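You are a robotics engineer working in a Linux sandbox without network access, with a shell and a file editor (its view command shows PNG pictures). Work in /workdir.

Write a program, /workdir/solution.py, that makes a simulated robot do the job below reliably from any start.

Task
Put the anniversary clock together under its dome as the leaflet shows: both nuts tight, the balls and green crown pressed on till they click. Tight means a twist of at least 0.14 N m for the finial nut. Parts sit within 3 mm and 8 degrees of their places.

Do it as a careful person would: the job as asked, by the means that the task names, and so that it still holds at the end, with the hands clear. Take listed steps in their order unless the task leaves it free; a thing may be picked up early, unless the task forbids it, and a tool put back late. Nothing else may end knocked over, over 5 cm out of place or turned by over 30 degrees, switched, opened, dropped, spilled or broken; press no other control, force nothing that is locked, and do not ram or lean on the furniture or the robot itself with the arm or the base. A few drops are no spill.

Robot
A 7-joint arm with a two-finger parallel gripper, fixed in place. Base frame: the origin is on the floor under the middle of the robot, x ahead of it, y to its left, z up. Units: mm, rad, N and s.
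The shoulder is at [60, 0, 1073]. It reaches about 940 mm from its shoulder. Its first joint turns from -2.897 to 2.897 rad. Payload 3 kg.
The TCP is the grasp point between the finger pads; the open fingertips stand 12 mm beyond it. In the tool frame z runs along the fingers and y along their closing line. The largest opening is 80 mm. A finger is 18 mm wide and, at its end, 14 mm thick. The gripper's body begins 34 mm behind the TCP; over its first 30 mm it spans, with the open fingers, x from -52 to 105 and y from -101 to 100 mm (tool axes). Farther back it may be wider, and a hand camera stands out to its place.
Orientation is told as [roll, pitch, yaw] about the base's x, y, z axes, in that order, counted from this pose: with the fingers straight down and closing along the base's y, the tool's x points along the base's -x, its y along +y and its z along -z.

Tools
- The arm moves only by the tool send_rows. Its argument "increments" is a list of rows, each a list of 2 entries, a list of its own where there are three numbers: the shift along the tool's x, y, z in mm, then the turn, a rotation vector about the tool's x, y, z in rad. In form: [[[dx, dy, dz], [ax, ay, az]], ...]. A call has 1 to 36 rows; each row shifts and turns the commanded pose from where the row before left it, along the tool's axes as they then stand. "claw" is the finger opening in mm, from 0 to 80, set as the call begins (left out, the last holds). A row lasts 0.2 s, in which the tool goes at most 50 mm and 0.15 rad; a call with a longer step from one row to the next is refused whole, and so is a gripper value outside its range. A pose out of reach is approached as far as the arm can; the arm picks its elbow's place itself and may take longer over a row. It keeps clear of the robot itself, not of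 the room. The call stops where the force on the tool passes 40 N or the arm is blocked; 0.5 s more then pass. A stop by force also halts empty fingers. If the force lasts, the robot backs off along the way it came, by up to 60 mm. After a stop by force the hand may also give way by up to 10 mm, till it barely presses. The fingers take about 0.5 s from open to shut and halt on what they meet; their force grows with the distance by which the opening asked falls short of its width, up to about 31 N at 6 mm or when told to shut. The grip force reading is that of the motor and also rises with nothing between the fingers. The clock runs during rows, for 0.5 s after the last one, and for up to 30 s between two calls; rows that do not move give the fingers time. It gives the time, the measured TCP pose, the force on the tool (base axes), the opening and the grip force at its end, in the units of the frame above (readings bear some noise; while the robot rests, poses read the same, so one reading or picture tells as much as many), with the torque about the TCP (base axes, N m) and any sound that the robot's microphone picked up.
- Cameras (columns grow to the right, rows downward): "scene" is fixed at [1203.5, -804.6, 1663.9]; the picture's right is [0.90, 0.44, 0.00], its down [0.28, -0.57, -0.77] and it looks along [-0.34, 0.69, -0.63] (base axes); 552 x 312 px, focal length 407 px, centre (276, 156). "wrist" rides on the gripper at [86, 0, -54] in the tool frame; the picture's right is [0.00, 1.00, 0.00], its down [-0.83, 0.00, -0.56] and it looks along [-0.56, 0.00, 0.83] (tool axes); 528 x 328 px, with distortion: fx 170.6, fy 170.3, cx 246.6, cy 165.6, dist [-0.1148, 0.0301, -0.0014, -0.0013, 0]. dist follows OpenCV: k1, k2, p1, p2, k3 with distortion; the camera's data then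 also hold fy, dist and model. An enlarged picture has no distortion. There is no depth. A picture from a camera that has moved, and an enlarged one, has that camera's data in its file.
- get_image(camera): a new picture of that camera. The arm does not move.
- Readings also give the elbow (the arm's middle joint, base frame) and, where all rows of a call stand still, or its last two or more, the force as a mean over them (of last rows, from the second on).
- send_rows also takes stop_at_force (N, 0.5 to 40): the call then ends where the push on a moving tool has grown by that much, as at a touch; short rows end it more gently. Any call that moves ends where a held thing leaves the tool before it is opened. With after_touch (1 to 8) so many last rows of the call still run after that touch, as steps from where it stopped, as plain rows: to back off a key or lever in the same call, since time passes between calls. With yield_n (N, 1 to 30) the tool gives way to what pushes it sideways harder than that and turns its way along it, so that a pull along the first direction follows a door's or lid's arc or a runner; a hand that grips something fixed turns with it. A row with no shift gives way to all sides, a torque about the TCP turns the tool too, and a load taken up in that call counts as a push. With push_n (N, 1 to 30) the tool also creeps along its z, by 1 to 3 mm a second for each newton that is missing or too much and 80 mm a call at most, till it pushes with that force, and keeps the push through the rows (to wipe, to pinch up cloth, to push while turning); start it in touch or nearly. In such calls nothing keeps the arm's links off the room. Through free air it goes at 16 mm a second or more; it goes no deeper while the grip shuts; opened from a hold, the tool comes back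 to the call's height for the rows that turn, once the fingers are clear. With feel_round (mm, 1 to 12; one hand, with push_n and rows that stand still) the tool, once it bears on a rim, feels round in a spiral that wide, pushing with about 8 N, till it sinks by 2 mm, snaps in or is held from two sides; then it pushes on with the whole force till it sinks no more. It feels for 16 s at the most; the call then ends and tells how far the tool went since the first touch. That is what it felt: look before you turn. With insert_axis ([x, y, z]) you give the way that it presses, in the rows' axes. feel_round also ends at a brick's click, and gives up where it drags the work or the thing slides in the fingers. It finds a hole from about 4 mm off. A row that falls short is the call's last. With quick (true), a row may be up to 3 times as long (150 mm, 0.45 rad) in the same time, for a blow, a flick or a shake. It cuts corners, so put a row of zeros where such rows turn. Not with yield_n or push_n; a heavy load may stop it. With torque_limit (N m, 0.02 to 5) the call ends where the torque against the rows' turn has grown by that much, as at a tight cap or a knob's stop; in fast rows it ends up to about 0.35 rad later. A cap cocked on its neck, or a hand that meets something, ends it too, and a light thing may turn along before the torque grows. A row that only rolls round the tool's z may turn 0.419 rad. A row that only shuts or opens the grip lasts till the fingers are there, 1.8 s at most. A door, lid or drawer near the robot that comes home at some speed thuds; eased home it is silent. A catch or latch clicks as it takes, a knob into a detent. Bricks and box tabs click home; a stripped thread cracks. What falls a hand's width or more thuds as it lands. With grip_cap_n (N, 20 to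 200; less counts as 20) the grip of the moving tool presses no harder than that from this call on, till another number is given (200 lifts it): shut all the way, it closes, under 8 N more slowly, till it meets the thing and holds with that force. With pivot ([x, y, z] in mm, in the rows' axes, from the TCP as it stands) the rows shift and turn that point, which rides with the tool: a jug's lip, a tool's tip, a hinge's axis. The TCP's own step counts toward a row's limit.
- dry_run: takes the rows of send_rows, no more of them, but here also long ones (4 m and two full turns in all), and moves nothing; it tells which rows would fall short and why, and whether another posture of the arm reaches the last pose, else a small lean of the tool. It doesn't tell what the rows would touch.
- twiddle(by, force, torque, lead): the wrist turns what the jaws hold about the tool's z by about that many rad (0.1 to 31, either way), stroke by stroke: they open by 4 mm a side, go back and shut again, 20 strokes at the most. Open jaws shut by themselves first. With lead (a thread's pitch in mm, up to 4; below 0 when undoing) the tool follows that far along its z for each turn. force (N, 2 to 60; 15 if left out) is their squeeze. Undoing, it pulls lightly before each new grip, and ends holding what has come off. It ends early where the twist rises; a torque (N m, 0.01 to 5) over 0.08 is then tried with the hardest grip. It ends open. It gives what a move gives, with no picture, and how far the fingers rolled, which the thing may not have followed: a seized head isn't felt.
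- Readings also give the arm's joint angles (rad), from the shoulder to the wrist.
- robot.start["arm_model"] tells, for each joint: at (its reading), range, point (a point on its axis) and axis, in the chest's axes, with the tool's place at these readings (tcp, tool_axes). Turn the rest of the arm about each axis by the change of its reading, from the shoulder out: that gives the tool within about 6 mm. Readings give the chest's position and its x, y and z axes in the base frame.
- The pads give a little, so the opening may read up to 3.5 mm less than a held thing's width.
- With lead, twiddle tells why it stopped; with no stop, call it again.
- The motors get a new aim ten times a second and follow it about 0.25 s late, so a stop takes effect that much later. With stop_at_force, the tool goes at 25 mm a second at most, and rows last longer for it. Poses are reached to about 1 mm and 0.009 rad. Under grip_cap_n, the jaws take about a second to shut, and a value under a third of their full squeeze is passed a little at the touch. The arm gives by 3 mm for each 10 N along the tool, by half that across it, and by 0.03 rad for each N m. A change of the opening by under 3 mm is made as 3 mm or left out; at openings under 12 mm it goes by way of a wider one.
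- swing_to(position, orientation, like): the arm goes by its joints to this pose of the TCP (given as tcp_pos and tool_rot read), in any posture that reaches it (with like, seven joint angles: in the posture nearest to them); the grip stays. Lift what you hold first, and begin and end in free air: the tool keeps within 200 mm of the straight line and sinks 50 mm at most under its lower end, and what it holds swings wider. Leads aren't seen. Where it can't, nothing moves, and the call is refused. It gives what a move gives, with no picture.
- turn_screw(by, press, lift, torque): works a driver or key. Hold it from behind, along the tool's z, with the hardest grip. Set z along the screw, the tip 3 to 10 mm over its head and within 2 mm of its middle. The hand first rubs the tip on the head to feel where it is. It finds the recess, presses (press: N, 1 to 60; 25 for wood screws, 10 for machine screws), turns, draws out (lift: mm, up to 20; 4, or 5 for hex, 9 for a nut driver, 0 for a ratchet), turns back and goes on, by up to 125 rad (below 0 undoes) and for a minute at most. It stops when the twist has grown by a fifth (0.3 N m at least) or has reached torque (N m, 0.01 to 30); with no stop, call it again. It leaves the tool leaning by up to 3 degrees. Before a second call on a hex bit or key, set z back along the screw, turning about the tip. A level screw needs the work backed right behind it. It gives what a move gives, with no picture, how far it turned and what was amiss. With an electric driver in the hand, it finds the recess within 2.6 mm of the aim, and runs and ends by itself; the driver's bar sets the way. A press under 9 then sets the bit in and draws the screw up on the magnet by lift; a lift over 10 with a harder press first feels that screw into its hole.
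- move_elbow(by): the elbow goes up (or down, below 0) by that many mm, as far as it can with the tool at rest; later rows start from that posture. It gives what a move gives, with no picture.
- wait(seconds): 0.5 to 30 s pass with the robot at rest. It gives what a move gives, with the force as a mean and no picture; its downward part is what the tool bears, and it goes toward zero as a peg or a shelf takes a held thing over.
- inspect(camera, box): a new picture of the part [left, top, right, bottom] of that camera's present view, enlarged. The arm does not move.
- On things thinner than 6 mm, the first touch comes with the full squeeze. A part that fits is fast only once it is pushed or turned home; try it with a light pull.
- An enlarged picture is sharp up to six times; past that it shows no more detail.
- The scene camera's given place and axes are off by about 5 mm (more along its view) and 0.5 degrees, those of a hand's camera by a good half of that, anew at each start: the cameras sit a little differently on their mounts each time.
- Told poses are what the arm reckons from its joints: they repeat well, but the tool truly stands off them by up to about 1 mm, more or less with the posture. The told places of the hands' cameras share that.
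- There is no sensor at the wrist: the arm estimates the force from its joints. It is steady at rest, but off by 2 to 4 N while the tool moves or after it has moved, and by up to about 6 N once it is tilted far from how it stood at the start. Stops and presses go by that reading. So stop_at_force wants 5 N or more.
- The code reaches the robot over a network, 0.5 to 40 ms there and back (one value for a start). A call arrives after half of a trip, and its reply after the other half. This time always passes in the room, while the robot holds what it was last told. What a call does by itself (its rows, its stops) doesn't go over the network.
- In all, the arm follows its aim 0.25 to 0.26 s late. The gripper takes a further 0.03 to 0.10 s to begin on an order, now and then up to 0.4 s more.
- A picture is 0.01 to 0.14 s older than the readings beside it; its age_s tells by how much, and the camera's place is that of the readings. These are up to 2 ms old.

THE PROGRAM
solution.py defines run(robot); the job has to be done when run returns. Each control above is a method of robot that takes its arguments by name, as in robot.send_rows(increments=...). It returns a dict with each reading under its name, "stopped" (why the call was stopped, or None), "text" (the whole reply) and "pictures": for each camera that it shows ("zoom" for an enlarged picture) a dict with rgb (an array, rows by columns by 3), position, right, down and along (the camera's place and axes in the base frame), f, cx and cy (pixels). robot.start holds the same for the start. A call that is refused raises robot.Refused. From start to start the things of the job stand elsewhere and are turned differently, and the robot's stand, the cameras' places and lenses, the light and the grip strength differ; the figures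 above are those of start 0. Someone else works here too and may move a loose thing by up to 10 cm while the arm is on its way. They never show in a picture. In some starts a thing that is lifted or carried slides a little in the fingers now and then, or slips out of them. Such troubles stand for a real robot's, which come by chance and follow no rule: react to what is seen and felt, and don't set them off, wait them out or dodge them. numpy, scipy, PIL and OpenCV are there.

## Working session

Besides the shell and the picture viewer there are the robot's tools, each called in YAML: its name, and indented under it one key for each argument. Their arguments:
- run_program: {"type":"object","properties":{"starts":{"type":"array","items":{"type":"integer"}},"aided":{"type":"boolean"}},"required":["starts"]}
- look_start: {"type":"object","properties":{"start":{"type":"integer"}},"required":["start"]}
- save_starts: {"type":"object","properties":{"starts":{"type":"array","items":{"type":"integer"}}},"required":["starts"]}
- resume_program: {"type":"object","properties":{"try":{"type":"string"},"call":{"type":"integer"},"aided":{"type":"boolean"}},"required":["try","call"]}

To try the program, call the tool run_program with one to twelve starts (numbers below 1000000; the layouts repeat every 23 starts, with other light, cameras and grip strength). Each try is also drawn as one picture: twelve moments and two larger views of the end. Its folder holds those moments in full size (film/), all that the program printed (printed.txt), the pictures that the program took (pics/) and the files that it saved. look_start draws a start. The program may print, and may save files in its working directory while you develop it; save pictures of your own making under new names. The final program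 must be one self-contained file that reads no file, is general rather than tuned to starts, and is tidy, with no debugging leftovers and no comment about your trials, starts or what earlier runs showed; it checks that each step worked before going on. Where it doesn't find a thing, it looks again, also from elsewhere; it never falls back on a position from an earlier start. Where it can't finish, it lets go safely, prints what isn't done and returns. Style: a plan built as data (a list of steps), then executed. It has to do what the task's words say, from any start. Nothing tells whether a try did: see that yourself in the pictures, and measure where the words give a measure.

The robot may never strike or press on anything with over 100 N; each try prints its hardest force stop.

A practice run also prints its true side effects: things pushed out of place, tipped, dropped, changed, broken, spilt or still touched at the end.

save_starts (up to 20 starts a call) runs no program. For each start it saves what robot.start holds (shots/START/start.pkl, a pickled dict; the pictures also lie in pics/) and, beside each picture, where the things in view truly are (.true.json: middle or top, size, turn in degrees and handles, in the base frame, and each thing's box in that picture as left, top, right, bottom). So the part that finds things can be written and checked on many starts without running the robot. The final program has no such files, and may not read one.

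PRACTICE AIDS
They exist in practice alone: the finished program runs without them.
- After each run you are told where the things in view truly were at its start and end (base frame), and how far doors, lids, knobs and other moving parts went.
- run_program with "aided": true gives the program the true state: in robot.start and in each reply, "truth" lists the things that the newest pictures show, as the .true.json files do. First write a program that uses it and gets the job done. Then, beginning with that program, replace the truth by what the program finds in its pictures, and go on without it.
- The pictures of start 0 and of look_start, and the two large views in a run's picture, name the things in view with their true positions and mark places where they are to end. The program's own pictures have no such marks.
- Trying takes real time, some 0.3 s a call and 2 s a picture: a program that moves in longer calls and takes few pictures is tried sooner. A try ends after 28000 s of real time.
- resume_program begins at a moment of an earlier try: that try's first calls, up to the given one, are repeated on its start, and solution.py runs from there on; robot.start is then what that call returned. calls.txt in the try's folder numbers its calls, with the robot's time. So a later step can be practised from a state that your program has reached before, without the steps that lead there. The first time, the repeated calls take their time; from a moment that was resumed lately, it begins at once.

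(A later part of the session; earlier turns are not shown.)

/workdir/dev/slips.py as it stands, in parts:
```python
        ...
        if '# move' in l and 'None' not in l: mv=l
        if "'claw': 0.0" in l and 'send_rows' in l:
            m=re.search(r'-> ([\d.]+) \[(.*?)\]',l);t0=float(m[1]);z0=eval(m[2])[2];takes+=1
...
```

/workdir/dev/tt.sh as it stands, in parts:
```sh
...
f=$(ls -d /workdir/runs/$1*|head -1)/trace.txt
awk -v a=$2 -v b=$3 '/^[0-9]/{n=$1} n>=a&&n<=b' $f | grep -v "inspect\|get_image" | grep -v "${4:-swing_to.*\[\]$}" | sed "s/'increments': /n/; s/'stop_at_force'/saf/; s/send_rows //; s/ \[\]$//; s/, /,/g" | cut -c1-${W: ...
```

```bash
cd /workdir && cat src/b_parts.py && cat src/j_worker.py
```

```text
# ---------------------------------------------------------------------------
# The kit and what else stands on the table. A part's z is its axis as built, from its underside.
# ---------------------------------------------------------------------------

ROD_X, ROD_TOP, PLINTH_TOP = 48.0, 121.0, 31.0
PIN_CIRCLE, BOARD_TOP = 26.0, 10.7


def pin(radius, bottom, top, x=0.0, y=0.0):
    return Lathe([(radius, bottom), (radius, top - 1.1), (radius - 1.1, top)], frame((x, y, 0)), smooth=(0, 1))


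def stadium(half_length, radius):
    return np.r_[circle(radius, 11, (half_length - radius, 0), -np.pi / 2, np.pi / 2),
                 circle(radius, 11, (radius - half_length, 0), np.pi / 2, 1.5 * np.pi)]


def quarter(index):
    return frame(turn=Z * index * np.pi / 2)


BASE_SHAPE = Shape(
    [Lathe([(81.6, 0), (81.6, 8.5), (75, 21.1), (64.75, 21.11), (64.75, 27.4), (61.8, PLINTH_TOP)], smooth=(0, 1, 3)),
     Lathe([(6.2, PLINTH_TOP), (6.2, 33.8)], smooth=(0,)), pin(2.2, 33.8, 60)]
    + [Lathe([(3, PLINTH_TOP), (3, 105), (3, ROD_TOP - 1.2), (1.8, ROD_TOP)], frame(X * side * ROD_X), smooth=(0, 2))
       for side in (-1, 1)], step=2.0)
PENDULUM_SHAPE = Shape(
    [Lathe([(10, 0), (10, 5.7), (5.2, 9.9), (5.2, 40), (7.35, 43.1), (7.35, 52.6), (3, 57.8)], smooth=(0, 3))]
    + [solid for k in range(4) for solid in (
        Lathe([(5.95, 0), (5.95, 4.9)], quarter(k) @ frame(X * PIN_CIRCLE)),
        pin(2.25, 4.9, 14.3, *level(k * np.pi / 2)[:2] * PIN_CIRCLE),
        Prism(rectangle(7, 3.05, (15, 0)), 0.5, 3.5, quarter(k)))], step=1.0)
BALL_SHAPE = Shape([Sphere(9.8, frame(Z * 8.3))], step=0.5)
LOOSE_BALL_SHAPE = Shape(BALL_SHAPE.solids, [Horizon(*BALL_SHAPE.solids)], step=0.5)
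BALL_MOUTH = ((5.9, 8.2), (4.1, 8.2), (2.7, 6.7))
FOOT_SHAPE = Shape([Lathe([(10.5, 0), (10.5, 12)])], [Rings([(5.35, 0), (5.35, 12)])], step=0.8)
PILLAR_SHAPE = Shape([Lathe([(7.9, 0), (7.9, 62)])], [Rings([(5.3, 0), (5.3, 62)])], step=1.0)
PLATFORM_SHAPE = Shape([Prism(stadium(60, 17), 0, 4.1), pin(2.45, 4.1, 14, -13), pin(2.45, 4.1, 14, 13)],
                       [Rings([(4.3, 0), (4.3, 4.1)], frame(X * side * ROD_X)) for side in (-1, 1)], step=1.5)
NUT_SHAPE = Shape([Lathe([(9.55, 0), (9.55, 12.9), (5.4, 15.9), (6.9, 20.9), (1.3, 30)])], [Rings([(4.55, 0)])], step=0.7)
MOVEMENT_SHAPE = Shape(
    [Lathe([(29, -15.9), (30, -14.9), (30, 11.2), (31.8, 11.3), (31.8, 15.7), (29.1, 16.9)],
           frame(Z * 41, X * np.pi / 2), smooth=(2,)),
     Prism(rectangle(23.5, 14.4), 0, 12), Lathe([(7, 70), (7, 74)], smooth=(0,)), pin(2.4, 74, 82.2)], step=1.5)
CROWN_SHAPE = Shape([Lathe([(8.45, 0), (8.45, 11.1), (4.2, 13.2)], smooth=(2,)), Sphere(7.25, frame(Z * 19.3)),
                     Lathe([(3, 25.6), (0.4, 31.2)], smooth=(0, 1))], [Rings([(3.9, 0)])], step=0.7)
DOME_SHAPE = Shape(
    [Lathe([(69, 0), (69, 2.5)], smooth=(0,)), Lathe([(67.3, 2.5), (67.3, 145.3)], smooth=(0, 1)),
     Sphere(67.3, frame(Z * 145.3)),
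     Lathe([(11.7, 209.5), (11.7, 212.7), (5.3, 216.2), (5.3, 221.3), (11.45, 225.6), (11.45, 235), (6, 240.3)],
           smooth=(0,))], step=2.0, through=[Rings([(67, 2.5)])])
BOARD_SHAPE = Shape([Prism(rectangle(110, 55), 0, BOARD_TOP)]
                    + [pin(2.4, BOARD_TOP, 19, x, y) for x in (-75, -25, 25, 75) for y in (-26, 26)], step=3.0)
REST_SHAPE = Shape([Prism(rectangle(60, 30), 0, 5.2)] + [Prism(rectangle(4, 30, (x, 0)), 5.2, 17) for x in (-34, 34)],
                   step=2.0)
LEAFLET_SHAPE = Shape([Prism(rectangle(211, 152, (0, 152)), -2, 0, frame(Z * 2, X * np.pi / 3))], step=6.0)


def across_hand(outline, low, high):
    """A solid with an (x, z) outline in the tool's frame, between two places on the closing line."""
    return Prism(outline, -max(low, high), -min(low, high), frame(turn=X * np.pi / 2))


def finger_solids(side, face):
    tip = [(-9, -6), (9, -6), (9, 10.5), (7.5, 12), (-7.5, 12), (-9, 10.5)]
    return [across_hand(outline, side * (face + inner), side * (face + outer)) for outline, inner, outer in (
        (tip, 0, 14.5), (rectangle(10, 4.5, (0, -10.5)), 9, 21), (rectangle(11, 9.5, (0, -24.5)), 11, 26))]


FINGERS = {side: Shape(finger_solids(side, 0)) for side in (-1, 1)}
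FINGER_LINES = {side: Shape([Prism(rectangle(7, 4, (0, side * 5)), -4, 11)], [Strokes(np.array([
    [(8.87, 9.45, -4.87), (8.87, 9.45, 10)], [(9.17, 14.32, -4.87), (9.17, 14.32, 10)],
    [(7.37, 2, 12), (7.37, 12.8, 12)], [(-7.67, 2, -4.87), (-7.67, 7.45, -4.87)]]) * (1, side, 1))], 0.5, True)
    for side in (-1, 1)}
PALM = Shape([across_hand([(-29, -112), (29, -112), (24.5, -70), (20.5, -45), (15.5, -34), (-15.5, -34),
                           (-20.5, -45), (-24.5, -70)], -102, 102)])


@functools.cache
def hand_shape(opening):
    """The gripper with its camera, in the tool's frame."""
    return Shape(PALM.solids + finger_solids(-1, opening / 2) + finger_solids(1, opening / 2) + [
        Prism(rectangle(11, 15, (-41, 0)), -84, -45),
        across_hand([(90, -83), (110, -68), (94, -47), (74, -61)], -15, 15),
        across_hand([(28, -99), (82, -76), (78, -65), (24, -88)], -6, 6),
        Lathe([(45, -200), (45, -108)]), Prism(rectangle(36, 30, (0, -62)), -152, -108)])


# ---------------------------------------------------------------------------
# Handling the parts
# ---------------------------------------------------------------------------

LIGHT_TOUCH, HARDEST_PUSH = 6.0, 32.0
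SIDE_GIVE = 0.18
TUMBLES = ((np.radians(66), 0), (np.radians(50), 3))
DEAR = 3.2
STRAYED = 5.5
NUDGES = [(0, 0, 0), (0, 0, 0), 1.5 * X, -1.5 * X, 1.5 * Y, -1.5 * Y]
NUT_SEAT, NUT_ROLL, NUT_PITCH = 109.6, 12 * np.pi, 1.0
NUT_TWIST, NUT_TURNING = 0.2, holds(Z * 6.4, 19, (0,), (7,))


@dataclass
class Fitting:
    """How a kind of part goes on. places: in the carrier's frame. travel: the way down its pin or rod.
    catch: how far short of its place it may be let go. finish: the skill that makes it fast.
    snug: whether its pin is worth feeling for. slides: how far it may be left to slide down a rod.
    further: how far past its place the hand goes on for a touch."""
    kind: Kind
    places: list
    travel: float
    catch: float
    finish: object
    snug: bool = True
    carrier: Kind = BASE
    slides: tuple = (0,)
    further: float = 1.0


class Worker:
    def __init__(self, robot):
        self.arm, self.room = Arm(robot), Room()
        self.camera = Camera(robot, self.arm)
        self.planner = Planner(self.arm, self.camera, self.room)
        self.eyes = Eyes(self.arm, self.camera, self.room, self.planner)
        self.clicks_before = 0

    # ----- taking and letting go -----

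    def close_on(self, thing, hold, access):
        """Bring the fingers from the hover pose to a hold, and shut them."""
        arm, goal = self.arm, thing.pose @ hold.pose
        if arm.follow([backed(goal, 25)], 20):
            goal = arm.trimmed(goal, backed(goal, 25))
            arm.follow(between(arm.aim, backed(goal, 6), 4) + between(backed(goal, 6), goal, 1.5), stop_at_force=TOUCH)
        if np.linalg.norm(arm.pose[:3, 3] - goal[:3, 3]) < 3:
            arm.grip(0)
            if max(hold.width - hold.play - 6, 1.5) < arm.opening < hold.width + 3:
                return
            arm.grip(access.opening)
        self.planner.failures.append(goal)
        arm.follow([backed(goal, access.hover)], 15)
        raise Trouble(f"the fingers did not get hold of the {thing.kind.name}")

    def approach(self, access):
        """Go to the hover pose of an access, with the fingers ready for it."""
        self.arm.grip(access.opening)
        self.planner.travel(backed(access.pose, access.hover), access.angles)

    def take(self, thing, move):
        arm, room = self.arm, self.room
        self.approach(move.take)
        self.eyes.measure(thing)
        self.close_on(thing, move.hold, move.take)
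        aside = carry(inverse(arm.pose), (thing.pose @ move.hold.pose)[:3, 3])[1]
        width = move.hold.width - move.hold.play * (arm.opening < move.hold.width - 6)
        room.held, room.grasp = thing, Hold(inverse(thing.pose) @ arm.pose @ frame(Y * aside), width)
        thing.built = False
        arm.follow([raised(arm.aim, LIFT)], 12)
        self.check_grip()

    def has_slipped(self):
        """Whether the held thing has left the fingers; it is then noted as lost."""
        thing = self.room.held
        thing.pose = self.arm.pose @ inverse(self.room.grasp.pose)
        if self.arm.opening < max(self.room.grasp.width - 8, 1.5):
            self.room.lose(thing)
        return self.room.held is None

    def check_grip(self):
        name = self.room.held.kind.name
        if self.has_slipped():
            raise Trouble(f"the {name} slipped out of the fingers")

    def lower(self, goal, travel, further):
        """Lower the held part, slowly where it may meet something. Tells how far above the goal it came to rest."""
        arm, above = self.arm, raised(goal, travel + 4)
        arm.follow([above], 8, stop_at_force=TOUCH)
        aim = arm.trimmed(goal, above, inverse(self.room.grasp.pose)[:3, 3])
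        stages = [(travel + 4, 2, TOUCH), (max(travel - 5, -further), 0.8, LIGHT_TOUCH)]
        stages += [(12, 5, TOUCH)] * (travel > 25) + [(-further, 1.5, TOUCH)] * (travel - 5 > -further)
        for height, stride, force in stages:
            if not arm.reply["stopped"]:
                arm.follow([raised(aim, height)], stride, stop_at_force=force)
        reached = arm.pose[2, 3]
        if reached - arm.aim[2, 3] > 1:
            arm.follow([raised(arm.aim, reached - arm.aim[2, 3])])
        self.check_grip()
        return reached - goal[2, 3]

    def insert(self, fitting, goal, travel):
        """Lower the held part onto its pin or rod, feeling for a snug one. Tells whether it went on."""
        arm, part = self.arm, self.room.held
        height = self.lower(goal, travel, fitting.further)
        if fitting.snug and (part.righted or part.kind is not BALL):
            for urge in (lambda: arm.follow([raised(arm.aim, -height - 1)], 0.8, stop_at_force=TOUCH), arm.feel):
                if height >= fitting.catch:
                    urge()
                    self.check_grip()
                    height = arm.pose[2, 3] - goal[2, 3]
        return -fitting.further - 3 < height < fitting.catch and gap(arm.pose[:3, 3], goal[:3, 3]) < STRAYED

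    def let_go(self, access):
        self.arm.grip(access.opening)
        self.room.held = None
        self.arm.follow([backed(self.arm.aim, access.hover)], 12)

    def put_down(self, move):
        """Stand the held thing on the table."""
        thing = self.room.held
        goal = move.seat.pose @ self.room.grasp.pose
        self.planner.travel(raised(goal, 40), move.put.angles)
        self.check_grip()
        self.lower(goal, 4, 2.0)
        self.let_go(move.put)
        thing.pose, thing.doubt = move.seat.pose, 3.0

    def put_aside(self, thing):
        """Move a loose thing to a free spot from where it is easier to take."""
        rest = min(thing.kind.rests, key=lambda turn: abs(turn[2, 2] - thing.pose[2, 2]))
        move = self.planner.move(thing, self.planner.table_seats(thing, rest), thing.kind.holds + pinches(thing))
        if move is not None:
            self.take(thing, move)
            self.put_down(move)
        return move is not None

    def clear_round(self, part):
        """Move aside the nearest loose part that may keep the hand from this one."""
        others = [other for other in self.eyes.neighbours(part) if other.kind.holds]
        for other in sorted(others, key=lambda other: distance_from(other, [part.middle])[0] - 0.5 * other.kind.shape.high[2]):
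            self.eyes.measure(other, 2)
            if self.put_aside(other):
                return

    def empty_hand(self):
        """Put down whatever is in the hand."""
        thing = self.room.held
        if thing is not None and not self.has_slipped():
            for rest in thing.kind.rests:
                seats = self.planner.table_seats(thing, rest)
                move = self.planner.move(thing, seats, [self.room.grasp])
                if move is not None:
                    return self.put_down(move)
            raise NoWay(f"there is no place to put the {thing.kind.name} down")

    def regain(self):
        """After a trouble: free the hand, and find what is lost."""
        self.empty_hand()
        while self.room.lost:
            self.arm.grip(80)
            self.eyes.find_again(self.room.lost[0])
            self.room.lost.pop(0)

    # ----- building parts in -----

    def free_seats(self, fitting):
        carrier = self.room.all(fitting.carrier)[0]
        taken = [thing.pose[:3, 3] for thing in self.room.all(fitting.kind) if thing.built]
        poses = [carrier.pose @ place for place in fitting.places]
        return [Seat(raised(pose, slide), fitting.travel - slide, slide / 40, slide) for pose in poses
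                for slide in fitting.slides if all(gap(pose[:3, 3], point) > 12 for point in taken)]

    def best_move(self, part, seats):
        """The best move of a part to a seat. One that is the same at both ends is noted with the better end up."""
        poses = [part.pose]
        if part.kind.either_way_up and part.tilt > 1:
            poses.append(part.pose @ frame(2 * part.kind.shape.middle, Y * np.pi))
        best, best_pose = None, part.pose
        for part.pose in poses:
            move = self.planner.move(part, seats, part.kind.holds)
            if move is not None and (best is None or move.cost < best.cost):
                best, best_pose = move, part.pose
        part.pose = best_pose
        return best

    def measured(self, kind):
        """The base or the pendulum with all that is fixed to it, newly measured."""
        group = self.room.group(kind)
        self.eyes.measure(group, 2)
        return group

    def fetch(self, kind, seats):
        """Take a part of this kind in a hold that suits one of the seats."""
        parts = self.room.loose(kind)
        moves = [self.best_move(part, seats) if len(parts) > 1 else None for part in parts]
        part = parts[np.argmin([move.cost if move else np.inf for move in moves])]
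        self.eyes.measure(part, 2)
        move = self.best_move(part, seats)
        if (move is None or move.cost - move.seat.cost > DEAR) and self.put_aside(part):
            self.eyes.measure(part, 2)
            move = self.best_move(part, seats)
        if move is None:
            self.clear_round(part)
            raise NoWay(f"there was no way to bring the {kind.name} to its place")
        self.take(part, move)
        self.eyes.check_held()
        return part, self.planner.move(part, seats, [self.room.grasp]) or move

    def bring(self, fitting):
        """Fetch a part and leave it on its pin or rod."""
        arm, room = self.arm, self.room
        carrier = self.measured(fitting.carrier)
        if fitting.kind is BALL:
            carrier = self.offer_pin(fitting, carrier)
        part, move = self.fetch(fitting.kind, self.free_seats(fitting))
        seat, place = move.seat, inverse(carrier.pose) @ move.seat.pose
        self.planner.travel(raised(seat.pose @ room.grasp.pose, seat.travel + 35), move.put.angles)
        self.clicks_before = arm.clicks
        for nudge in NUDGES[:2 if part.kind is BALL else None]:
            self.check_grip()
            self.eyes.check_held()
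            self.eyes.measure(carrier)
            goal = shifted(carrier.pose @ place @ room.grasp.pose, nudge)
            if self.insert(fitting, goal, seat.travel):
                self.let_go(move.put)
                part.pose, part.built, part.doubt = raised(carrier.pose @ place, -seat.slide), True, 0.0
                return part
            arm.follow([raised(goal, seat.travel + 35)], 8)
        if part.kind is BALL:
            self.right_ball(part)
        else:
            self.planner.failures.append(goal)
        raise Trouble(f"the {part.kind.name} did not go on")

    def assemble(self, fitting):
        waiting = [part for part in self.room.all(fitting.kind) if part.built and not part.fast]
        part = waiting[0] if waiting else self.bring(fitting)
        fitting.finish(self, part)
        part.fast = True

    def see_seated(self, part):
        """Check by eye that a part has gone all the way down."""
        height = self.eyes.height_over(part)
        if height > 2.5:
            self.ease_down(part, height)
            raise Trouble(f"the {part.kind.name} stood too high")

    def ease_down(self, part, height):
        """Take hold of a part that hangs on its pin or rod, and feel it further down."""
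        seated, part.pose = part.pose, raised(part.pose, height)
        try:
            found = self.planner.reach(part, part.kind.holds)
            if found is not None:
                hold, access = found
                self.approach(access)
                self.close_on(part, hold, access)
                self.arm.feel()
                self.let_go(access)
        finally:
            part.pose = seated

    def press_home(self, part):
        """Push straight down on a part with the shut fingertips, giving way to side forces, till it clicks."""
        arm = self.arm
        height = self.eyes.height_over(part)
        if arm.clicks > self.clicks_before:
            return
        top = Z * (part.kind.shape.high[2] + max(height, 1.5) + 3)
        found = self.planner.reach(part, holds(top, 0, (0,), (12,)) + holds(top, 0, (0,), (12,), cost=0.3, asides=(-4, 4))
                                   + holds(top, 0, (-6, 6), (12,), cost=3))
        if found is None:
            raise NoWay(f"there is no way to press on the {part.kind.name}")
        goal = part.pose @ found[0].pose
        self.approach(found[1])
        arm.follow([raised(goal, 10)], 15)
        arm.follow([arm.trimmed(goal, raised(goal, 10))], 4, rest=2, stop_at_force=TOUCH)
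        idle = arm.force
        for _ in range(30):
            push = arm.force - idle
            if arm.clicks > self.clicks_before or push[2] > HARDEST_PUSH or arm.reply["stopped"]:
                break
            arm.follow([shifted(arm.aim, [*(SIDE_GIVE * push[:2]), -1.0])], rest=2)
        arm.follow([raised(goal, 4), backed(goal, found[1].hover)], 10)
        if arm.clicks == self.clicks_before:
            raise Trouble(f"the {part.kind.name} did not click")

    def clear_sweep(self, nut):
        """Move aside the loose parts that the hand would sweep over as it turns a nut."""
        for other in self.room.standing(*self.room.built()):
            obstacle = Obstacles([other], self.room.table)
            if other.kind.holds and min(obstacle.clearance(hand_shape(30), nut.pose @ hold.pose) for hold in NUT_TURNING) < 8:
                self.eyes.measure(other, 2)
                self.put_aside(other)

    def twiddle_home(self):
        """Turn the held nut till the twist rises to the torque, after all its turns or twice running. Tells whether it did."""
        rolled, rose = 0.0, False
        while rolled < NUT_ROLL + 25:
            reply = self.arm.call("twiddle", by=25 if rolled < 10 else 31, force=15, torque=NUT_TWIST, lead=NUT_PITCH)
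            roll, rose_before, rose = abs(reply["fingers rolled"]), rose, "torque" in str(reply["stopped"])
            rolled += max(roll, 3)
            if rose and (rolled > NUT_ROLL - 4 or rose_before and roll < 1):
                return True
            if self.arm.opening < 10:
                break
        return False

    def screw_down(self, nut):
        """Run a nut down its rod from above, and draw it tight."""
        room = self.room
        self.clear_sweep(nut)
        self.measured(BASE)
        nut.pose = raised(nut.pose, self.eyes.height_over(nut, 8))
        found = self.planner.reach(nut, NUT_TURNING)
        if found is None:
            raise NoWay("there is no way to turn the nut")
        hold, access = found
        self.approach(access)
        self.eyes.measure(room.group(BASE))
        self.close_on(nut, hold, access)
        tight = self.twiddle_home()
        self.let_go(access)
        nut.pose = raised(nut.pose, room.table + NUT_SEAT - nut.pose[2, 3])
        self.measured(BASE)
        if self.eyes.height_over(nut) > 2.5 or not tight:
            raise Trouble("the nut is not tight")

    # ----- a ball that does not lie on its flat -----

    def tumble(self, ball, hole):
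        """Take a ball and put it down again, turned so as to bring its hole as far down as one hold allows."""
        centre, height = BALL_SHAPE.solids[0].at, Z * BALL_SHAPE.solids[0].radius
        ball.pose = frame((*ball.middle[:2], self.room.table) + height, Z * heading(hole)) @ inverse(centre)
        seats = [Seat(frame(spot + height, Z * yaw) @ frame(turn=Y * min(angle_between(hole, -Z), most)) @ inverse(centre), cost=cost)
                 for most, cost in TUMBLES for spot in self.planner.free_spots(ball) for yaw in np.radians(range(0, 360, 45))]
        move = self.planner.move(ball, seats, holds(Z * 8.3, 19, range(-39, 40, 3), (8,), (0, 180)))
        if move is None:
            return self.put_aside(ball)
        self.take(ball, move)
        self.put_down(move)
        ball.pose = frame([*ball.middle[:2], self.room.table])

    def right_ball(self, ball):
        """Put the held ball down in the open, and turn it over till its hole shows from no side.
        One that seemed right before and still did not go on is first tipped, so as to bring its hole to light."""
        self.empty_hand()
        if ball.righted:
            ball.righted = False
            self.eyes.measure(ball, 2)
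            self.tumble(ball, X)
        for _ in range(6):
            hole = self.eyes.hole_of(ball)
            if hole is None:
                ball.righted = True
                return
            self.tumble(ball, hole)

    # ----- the pendulum's turn -----

    def pendulum_yaw(self):
        base, pendulum = self.room.all(BASE)[0], self.room.all(PENDULUM)[0]
        return heading((inverse(base.pose) @ pendulum.pose)[:3, 0])

    def turn_pendulum(self, pendulum, angle):
        """Turn the pendulum on its pin by its head, with the hand's width passing between the rods."""
        arm, room, planner = self.arm, self.room, self.planner
        head = room.all(PENDULUM)[0]
        choices = holds(Z * 48, 14.7, (0, -12, 12), (6,), np.degrees(np.array([0, np.pi]) - self.pendulum_yaw() - angle / 2))
        ways = [[turned(head.pose @ hold.pose, Z * share * angle, head.pose[:3, 3]) for share in np.linspace(0, 1, 7)]
                for hold in choices]
        others = planner.obstacles(*pendulum.members)
        for hold, way, cost in zip(choices, ways, planner.postures(np.array(ways))[1].max(1)):
            hold.cost = cost + 10 * max(3 - min(others.clearance(hand_shape(28), pose) for pose in way), 0)
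        found = planner.reach(head, [hold for hold in choices if hold.cost < 20])
        if found is None:
            raise NoWay("there is no way to turn the pendulum")
        hold, access = found
        self.approach(access)
        self.eyes.measure(pendulum)
        self.close_on(head, hold, access)
        start = arm.aim
        arm.follow([turned(start, Z * share * angle, head.pose[:3, 3]) for share in np.linspace(0, 1, 16)[1:]], 25, rest=2)
        room.put(pendulum, turned(pendulum.pose, Z * turn_between(start, arm.aim)[2]))
        self.let_go(access)
        return self.measured(PENDULUM)

    def offer_pin(self, fitting, pendulum):
        """Turn the pendulum till a bare pin stands where the hand gets at it between the rods."""
        def offered(angle):
            seats = [turned(seat.pose, Z * angle, pendulum.pose[:3, 3]) for seat in self.free_seats(fitting)]
            return any(self.planner.reach(Thing(BALL, pose), BALL.holds) for pose in seats)

        for _ in range(3):
            if offered(0):
                break
            askew = (self.pendulum_yaw() + np.pi / 4) % (np.pi / 2) - np.pi / 4
            pendulum = self.turn_pendulum(pendulum, (np.pi / 2 if offered(np.pi / 2) else -np.pi / 2) - askew)
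        return pendulum

    def square_pendulum(self):
        """Leave the pendulum's arms along and across the line of the rods."""
        self.measured(BASE)
        pendulum = self.measured(PENDULUM)
        for _ in range(3):
            askew = (self.pendulum_yaw() + np.pi / 4) % (np.pi / 2) - np.pi / 4
            if abs(askew) < np.radians(3):
                return
            pendulum = self.turn_pendulum(pendulum, -askew)
        raise Trouble("the pendulum stands askew")

    # ----- before and after -----

    def survey(self):
        self.eyes.survey()

    def make_room(self, fittings):
        """Move aside the parts that the growing clock would shut in."""
        room, clock = self.room, []
        for index, fitting in enumerate(fittings):
            gone = [thing for earlier in fittings[:index] for thing in room.loose(earlier.kind)]
            for part in room.loose(fitting.kind):
                if clock and distance_from(room.all(BASE)[0], [part.middle])[0] < 130:
                    present, room.things = room.things, room.standing(*gone) + clock
                    shut_in = self.planner.reach(part, part.kind.holds, LIFT) is None
                    room.things = present
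                    if shut_in:
                        self.eyes.measure(part, 2)
                        self.put_aside(part)
            clock += [Thing(fitting.kind, room.all(BASE)[0].pose @ place) for place in fitting.places]

    def look_over(self, kinds):
        """Check through the dome that these parts still stand in their places."""
        for part in [part for kind in kinds for part in self.room.all(kind)]:
            if not part.built or self.eyes.height_over(part) > 2.5:
                raise Trouble(f"the {part.kind.name} is out of its place")

    def stand_clear(self):
        self.arm.grip(80)
        self.eyes.overlook(self.arm.angles[0], 450)

    def give_up(self):
        """Let go of what is in the hand as safely as can be, and draw back."""
        try:
            self.empty_hand()
            self.stand_clear()
        except Trouble as trouble:
            print(f"could not stand clear: {trouble}")
```

```bash
cd /workdir && for r in 041_start9 041_start14 041_start0; do echo == $r; awk '/===== set the dome/{p=1} /===== look the clock/{p=0} p' runs/$r/trace.txt | grep -v "inspect\|get_image" | sed "s/'increments': /n/; s/'stop_at_force'/saf/; s/send_rows //; s/ \[\]$//; s/, /,/g" | cut -c1-190 | tail -32; done
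```

```text
== 041_start9
765 swing_to {} -> 1285.0 [653.0,138.5,1072.8] [0.026,-0.154,1.448] F[-1.6,0.0,-0.1] w36.6
766 swing_to {} -> 1286.5 [754.4,-32.4,1085.3] [0.002,0.0,1.079] F[-2.4,-0.8,-0.7] w36.6
768 swing_to {} -> 1291.7 [782.9,89.2,1084.6] [-0.002,-0.004,-1.534] F[-2.1,-0.8,0.0] w36.6
   # update dome 2 True [0.74,0.79] [783.52,24.23,740.2] ERR [-1.5,-0.8,0.4] tilt 0/0 yaw 60/26.0
   # move dome 0.1s ('cost',0.09,'slide',0,'open',37,37,'take z',[0.0,0.0,-1.0],'put z',[0.0,0.0,-1.0],'in tool',[0.0,0.0,233.5])
770 {n2,'claw': 37.0} -> 1292.9 [783.0,89.2,1084.7] [-0.002,-0.004,-1.534] F[-1.9,-0.5,-0.2] w36.6
771 swing_to {} -> 1297.9 [783.5,24.1,1083.7] [-0.002,0.002,1.571] F[-1.0,1.1,0.1] w36.6
772 swing_to {} -> 1298.8 [783.5,24.1,1043.8] [-0.002,0.002,1.569] F[-1.9,-0.4,-0.2] w36.6
   # update dome 1 True [0.78] [783.47,25.12,740.6] ERR [-1.5,0.1,0.7] tilt 0/0 yaw 60/26.0
774 {n3} -> 1299.9 [783.9,24.6,999.2] [-0.002,0.002,1.569] F[-1.5,0.1,0.4] w36.6
775 {n9,saf: 8.0} -> 1302.2 [783.4,25.2,973.4] [0.0,0.002,1.569] F[-2.1,1.2,0.7] w36.6
776 {n2,'claw': 0.0} -> 1303.3 [783.6,25.5,973.9] [0.002,0.002,1.569] F[-1.0,0.8,0.2] w23.6
777 {n5} -> 1304.8 [783.3,25.1,1024.4] [0.0,0.002,1.569] F[-1.5,-1.2,-5.1] w23.6
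   # held dome [0.65] in tool [-1.79,0.17,238.46] [0.01,-0.0,-1.0] ERR [-1.4,2.1,-3.7] tilt 0/0 yaw 60/26.0
   # move dome 0.0s ('cost',0.1,'slide',0,'open',23.0,37,'take z',[-0.0,-0.0,-1.0],'put z',[0.0,-0.0,-1.0],'in tool',[-1.8,0.2,238.5])
779 swing_to {} -> 1306.2 [783.1,24.7,1120.2] [0.002,0.002,1.569] F[-1.5,-1.0,-4.8] w23.6
780 swing_to {} -> 1307.5 [660.3,237.7,1188.8] [0.0,0.01,1.907] F[-1.6,-1.1,-5.4] w23.6
781 swing_to {} -> 1308.8 [477.7,360.9,1230.5] [-0.002,0.009,2.243] F[-0.6,-0.7,-5.5] w23.6
   # held dome [0.67] in tool [1.02,-0.09,233.62] [0.0,0.0,-1.0] ERR [-0.5,-0.4,0.3] tilt 0/0 yaw 99/65.0
   # update base 1 True [0.57] [476.04,361.51,739.73] ERR [-3.0,0.5,-0.8] tilt 0/0 yaw 129/-51.0
784 {n5,saf: 8.0} -> 1311.3 [475.4,362.6,1194.0] [0.002,0.002,2.248] F[-1.5,-0.4,-4.7] w23.6
785 {n1,saf: 8.0} -> 1312.0 [475.2,362.4,1194.4] [0.0,0.002,2.246] F[-1.8,-0.4,-4.8] w23.6
786 {n12,saf: 6.0} -> 1314.9 [475.7,362.9,1185.9] [0.0,0.002,2.246] F[-2.4,-1.2,-4.2] w23.6
787 {n36,saf: 8.0} -> 1322.6 [475.9,362.6,1009.9] [0.0,0.002,2.246] F[-1.4,-0.5,-3.1] w23.6
788 {n14,saf: 8.0} -> 1326.1 [475.8,362.6,996.0] [0.002,0.002,2.246] F[-2.0,-0.2,-2.3] w23.6 ["stopped in row 14: the force on the tool changed by as much as was asked; the commanded pose no
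   # lower -> 0.65 ERR [0.6,-0.7,0.5] tilt 0/0 yaw 99/65.0
   # insert -> True dome [0.8,-0.12,0.65]
789 {n2,'claw': 37.0} -> 1327.2 [475.8,362.6,996.0] [0.002,0.002,2.246] F[-2.1,-0.9,-0.1] w36.6
790 {n6} -> 1328.9 [475.4,362.4,1066.8] [0.0,0.002,2.246] F[-2.0,-0.6,-3.0] w36.6
   # height dome 0.0 ERR [0.0,-0.5,-0.1] tilt 0/0 yaw 99/65.0
   # PRINT done: set the dome over the clock
   # end set the dome over the clock True 99s real 6s cpu
== 041_start14
   # update dome 2 True [0.72,0.71] [916.04,153.98,739.83] ERR [1.0,-0.0,-0.0] tilt 0/0 yaw 0/-43.0
   # move dome 0.1s ('cost',0.65,'slide',0,'open',37,37,'take z',[0.48,0.13,-0.87],'put z',[-0.45,-0.23,-0.87],'in tool',[115.0,-0.0,202.7])
729 {n2,'claw': 37.0} -> 1313.8 [817.6,72.0,1055.3] [0.002,-0.302,0.702] F[1.9,-1.9,-3.7] w37.0
730 swing_to {} -> 1315.4 [881.0,144.5,1034.1] [0.003,-0.522,0.26] F[-0.8,-3.4,-3.5] w37.0
   # update dome 1 True [0.7] [915.14,154.66,739.56] ERR [0.1,0.7,-0.3] tilt 0/0 yaw 0/-43.0
732 {n3} -> 1316.6 [901.2,150.4,995.0] [0.003,-0.522,0.262] F[-0.7,-1.8,-0.9] w37.0
733 {n9,saf: 8.0} -> 1318.9 [914.0,155.1,972.1] [0.003,-0.522,0.262] F[0.5,-3.7,-3.1] w37.0
734 {n2,'claw': 0.0} -> 1320.1 [914.0,154.9,972.1] [0.005,-0.522,0.26] F[0.3,-4.7,-2.2] w23.6
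735 {n5} -> 1321.6 [914.1,154.8,1021.8] [0.003,-0.522,0.262] F[0.0,-1.1,-8.1] w23.6
   # held dome [0.68] in tool [114.33,-1.6,201.85] [-0.5,0.01,-0.87] ERR [-0.2,-0.3,-0.2] tilt 0/0 yaw 0/-43.0
   # move dome 0.0s ('cost',0.43,'slide',0,'open',23.0,37,'take z',[0.48,0.13,-0.87],'put z',[-0.44,-0.23,-0.87],'in tool',[114.3,-1.6,201.8])
737 {n20,saf: 8.0} -> 1326.7 [914.7,154.7,1121.2] [0.003,-0.522,0.262] F[-0.3,-3.5,-8.6] w23.6
738 swing_to {} -> 1328.6 [839.8,140.7,1217.0] [0.003,-0.522,0.262] F[2.4,-2.7,-6.5] w23.6
739 swing_to {} -> 1330.0 [726.8,120.6,1270.7] [0.003,-0.522,0.262] F[0.1,-1.1,-7.4] w23.6
740 swing_to {} -> 1332.0 [709.6,156.5,1251.0] [-0.005,-0.513,1.06] F[-1.7,-3.7,-7.6] w23.6
741 swing_to {} -> 1333.7 [668.8,200.3,1253.9] [0.007,-0.494,1.955] F[1.0,-1.9,-6.9] w23.6
742 swing_to {} -> 1336.7 [556.4,237.7,1271.6] [0.012,-0.515,-2.677] F[1.5,-1.1,-4.6] w23.6
743 swing_to {} -> 1338.0 [558.2,239.0,1223.4] [0.012,-0.515,-2.679] F[0.5,-0.8,-2.7] w23.6
   # held dome [0.6] in tool [113.79,-1.42,201.84] [-0.5,0.01,-0.87] ERR [0.3,-0.2,-0.1] tilt 0/0 yaw -168/148.0
   # update base 1 True [0.72] [556.45,237.52,739.83] ERR [-0.5,-0.5,-0.7] tilt 0/0 yaw 132/-48.0
746 {n4,saf: 8.0} -> 1340.4 [557.5,237.6,1192.8] [0.005,-0.515,-2.681] F[0.7,-1.1,-4.6] w23.6
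747 {n1,saf: 8.0} -> 1341.2 [557.5,237.6,1192.5] [0.007,-0.515,-2.681] F[1.2,-0.8,-4.7] w23.6
748 {n12,saf: 6.0} -> 1344.1 [557.3,237.6,1182.3] [0.007,-0.515,-2.681] F[2.9,-1.2,-2.6] w23.6
749 {n36,saf: 8.0} -> 1351.8 [559.4,237.5,1003.4] [0.007,-0.516,-2.681] F[0.8,-2.7,-5.0] w23.6
750 {n14,saf: 8.0} -> 1354.6 [559.6,237.6,993.5] [0.007,-0.516,-2.681] F[0.9,-1.1,-3.3] w23.6 ["stopped in row 11: the force on the tool changed by as much as was asked; the commanded pose n
   # lower -> -0.04 ERR [0.8,0.2,-0.1] tilt 0/0 yaw -168/148.0
   # insert -> True dome [2.14,-0.52,-0.04]
751 {n2,'claw': 37.0} -> 1355.7 [559.6,237.6,993.5] [0.007,-0.516,-2.681] F[0.9,-1.0,-0.3] w36.6
752 {n6} -> 1357.5 [590.1,252.8,1054.4] [0.007,-0.515,-2.681] F[-0.6,-1.5,0.6] w36.6
   # height dome -1.0 ERR [-2.5,0.5,-0.0] tilt 0/0 yaw -168/148.0
   # PRINT done: set the dome over the clock
   # end set the dome over the clock True 57s real 3s cpu
== 041_start0
923 {n2,'claw': 37.0} -> 1631.7 [521.8,541.9,1084.1] [0.001,-0.002,-0.263] F[-1.0,0.5,-0.2] w37.0
924 swing_to {} -> 1634.0 [571.0,514.0,1041.0] [-0.002,-0.262,0.787] F[-0.9,0.3,2.5] w37.0
   # update dome 1 True [0.71] [584.08,527.47,739.29] ERR [0.1,0.5,-0.6] tilt 0/0 yaw 30/-131.0
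926 {n3} -> 1635.2 [578.9,522.4,997.2] [-0.002,-0.261,0.786] F[-0.6,-0.3,2.2] w37.0
927 {n10,saf: 8.0} -> 1637.7 [583.1,526.6,972.6] [-0.002,-0.26,0.786] F[-0.4,-1.4,0.3] w37.0
928 {n2,'claw': 0.0} -> 1638.8 [583.9,526.7,972.6] [0.002,-0.262,0.784] F[1.1,-1.8,2.2] w23.7
929 {n5} -> 1640.3 [583.5,527.1,1022.0] [-0.002,-0.26,0.786] F[-1.6,-1.7,-5.1] w23.7
   # held dome [0.68] in tool [59.2,-0.29,229.43] [-0.26,0.0,-0.97] ERR [1.1,0.3,-3.8] tilt 0/0 yaw 30/-130.0
   # move dome 0.0s ('cost',0.15,'slide',0,'open',23.0,37,'take z',[0.18,0.18,-0.97],'put z',[0.25,0.07,-0.97],'in tool',[59.2,-0.3,229.4])
931 swing_to {} -> 1642.1 [502.5,445.0,1078.2] [-0.002,-0.26,0.786] F[-0.6,-0.5,-3.6] w23.7
932 swing_to {} -> 1644.2 [628.6,233.0,1226.8] [0.005,-0.26,0.269] F[-1.0,0.1,-3.3] w23.7
933 swing_to {} -> 1646.4 [717.7,268.5,1228.9] [-0.002,-0.262,0.272] F[-1.8,-2.5,-4.4] w23.7
   # held dome [0.49] in tool [57.82,0.32,223.72] [-0.26,-0.0,-0.97] ERR [-0.0,-0.9,1.8] tilt 0/1 yaw 1/-160.0
   # update base 1 True [0.5] [721.04,270.75,739.11] ERR [0.0,0.8,-1.4] tilt 0/0 yaw 120/121.0
936 {n5,saf: 8.0} -> 1649.4 [719.4,270.2,1191.4] [-0.002,-0.264,0.272] F[0.1,-2.6,-2.9] w23.7
937 {n1,saf: 8.0} -> 1650.1 [718.6,270.0,1191.0] [-0.002,-0.262,0.272] F[0.4,-1.8,-3.6] w23.7
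938 {n12,saf: 6.0} -> 1653.0 [718.3,269.6,1182.9] [-0.002,-0.262,0.272] F[0.4,-1.2,-3.7] w23.7
939 {n36,saf: 8.0} -> 1660.9 [717.9,270.0,1002.9] [-0.002,-0.262,0.272] F[-0.2,-0.8,-3.2] w23.7
940 {n14,saf: 8.0} -> 1663.5 [717.9,269.8,994.5] [0.0,-0.262,0.27] F[-1.5,-0.3,-1.0] w23.7 ["stopped in row 10: the force on the tool changed by as much as was asked; the commanded pose now 
   # lower -> 2.32 ERR [1.6,0.6,1.6] tilt 0/0 yaw 1/-160.0
   # insert -> True dome [-1.72,-0.32,2.32]
941 {n2,'claw': 37.0} -> 1664.6 [717.9,269.8,994.5] [0.0,-0.262,0.27] F[-2.2,-0.7,0.9] w36.8
942 {n6} -> 1666.3 [700.1,265.4,1062.0] [0.0,-0.262,0.27] F[0.4,-1.9,-0.9] w36.8
944 swing_to {} -> 1667.7 [661.7,246.4,1066.6] [0.002,-0.005,0.391] F[0.4,-0.8,0.7] w36.8
946 swing_to {} -> 1670.2 [736.1,260.0,1074.6] [-0.003,-0.005,1.695] F[0.1,-1.6,0.6] w36.8
947 swing_to {} -> 1672.7 [783.3,262.4,1067.2] [-0.004,0.0,3.007] F[-1.2,1.1,0.6] w36.8
   # update base 2 True [0.61,0.66] [720.4,270.04,738.83] ERR [-0.6,0.0,-1.7] tilt 0/0 yaw 121/121.0
949 swing_to {} -> 1676.1 [745.7,209.7,1105.8] [-0.003,-0.002,1.956] F[-0.1,0.4,0.1] w36.8
951 swing_to {} -> 1681.3 [695.0,330.6,1105.4] [0.0,-0.002,-1.18] F[-0.4,-2.6,0.5] w36.8
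   # height dome 1.0 ERR [1.4,0.0,-1.0] tilt 0/0 yaw 1/-160.0
   # PRINT done: set the dome over the clock
   # end set the dome over the clock True 57s real 6s cpu
```

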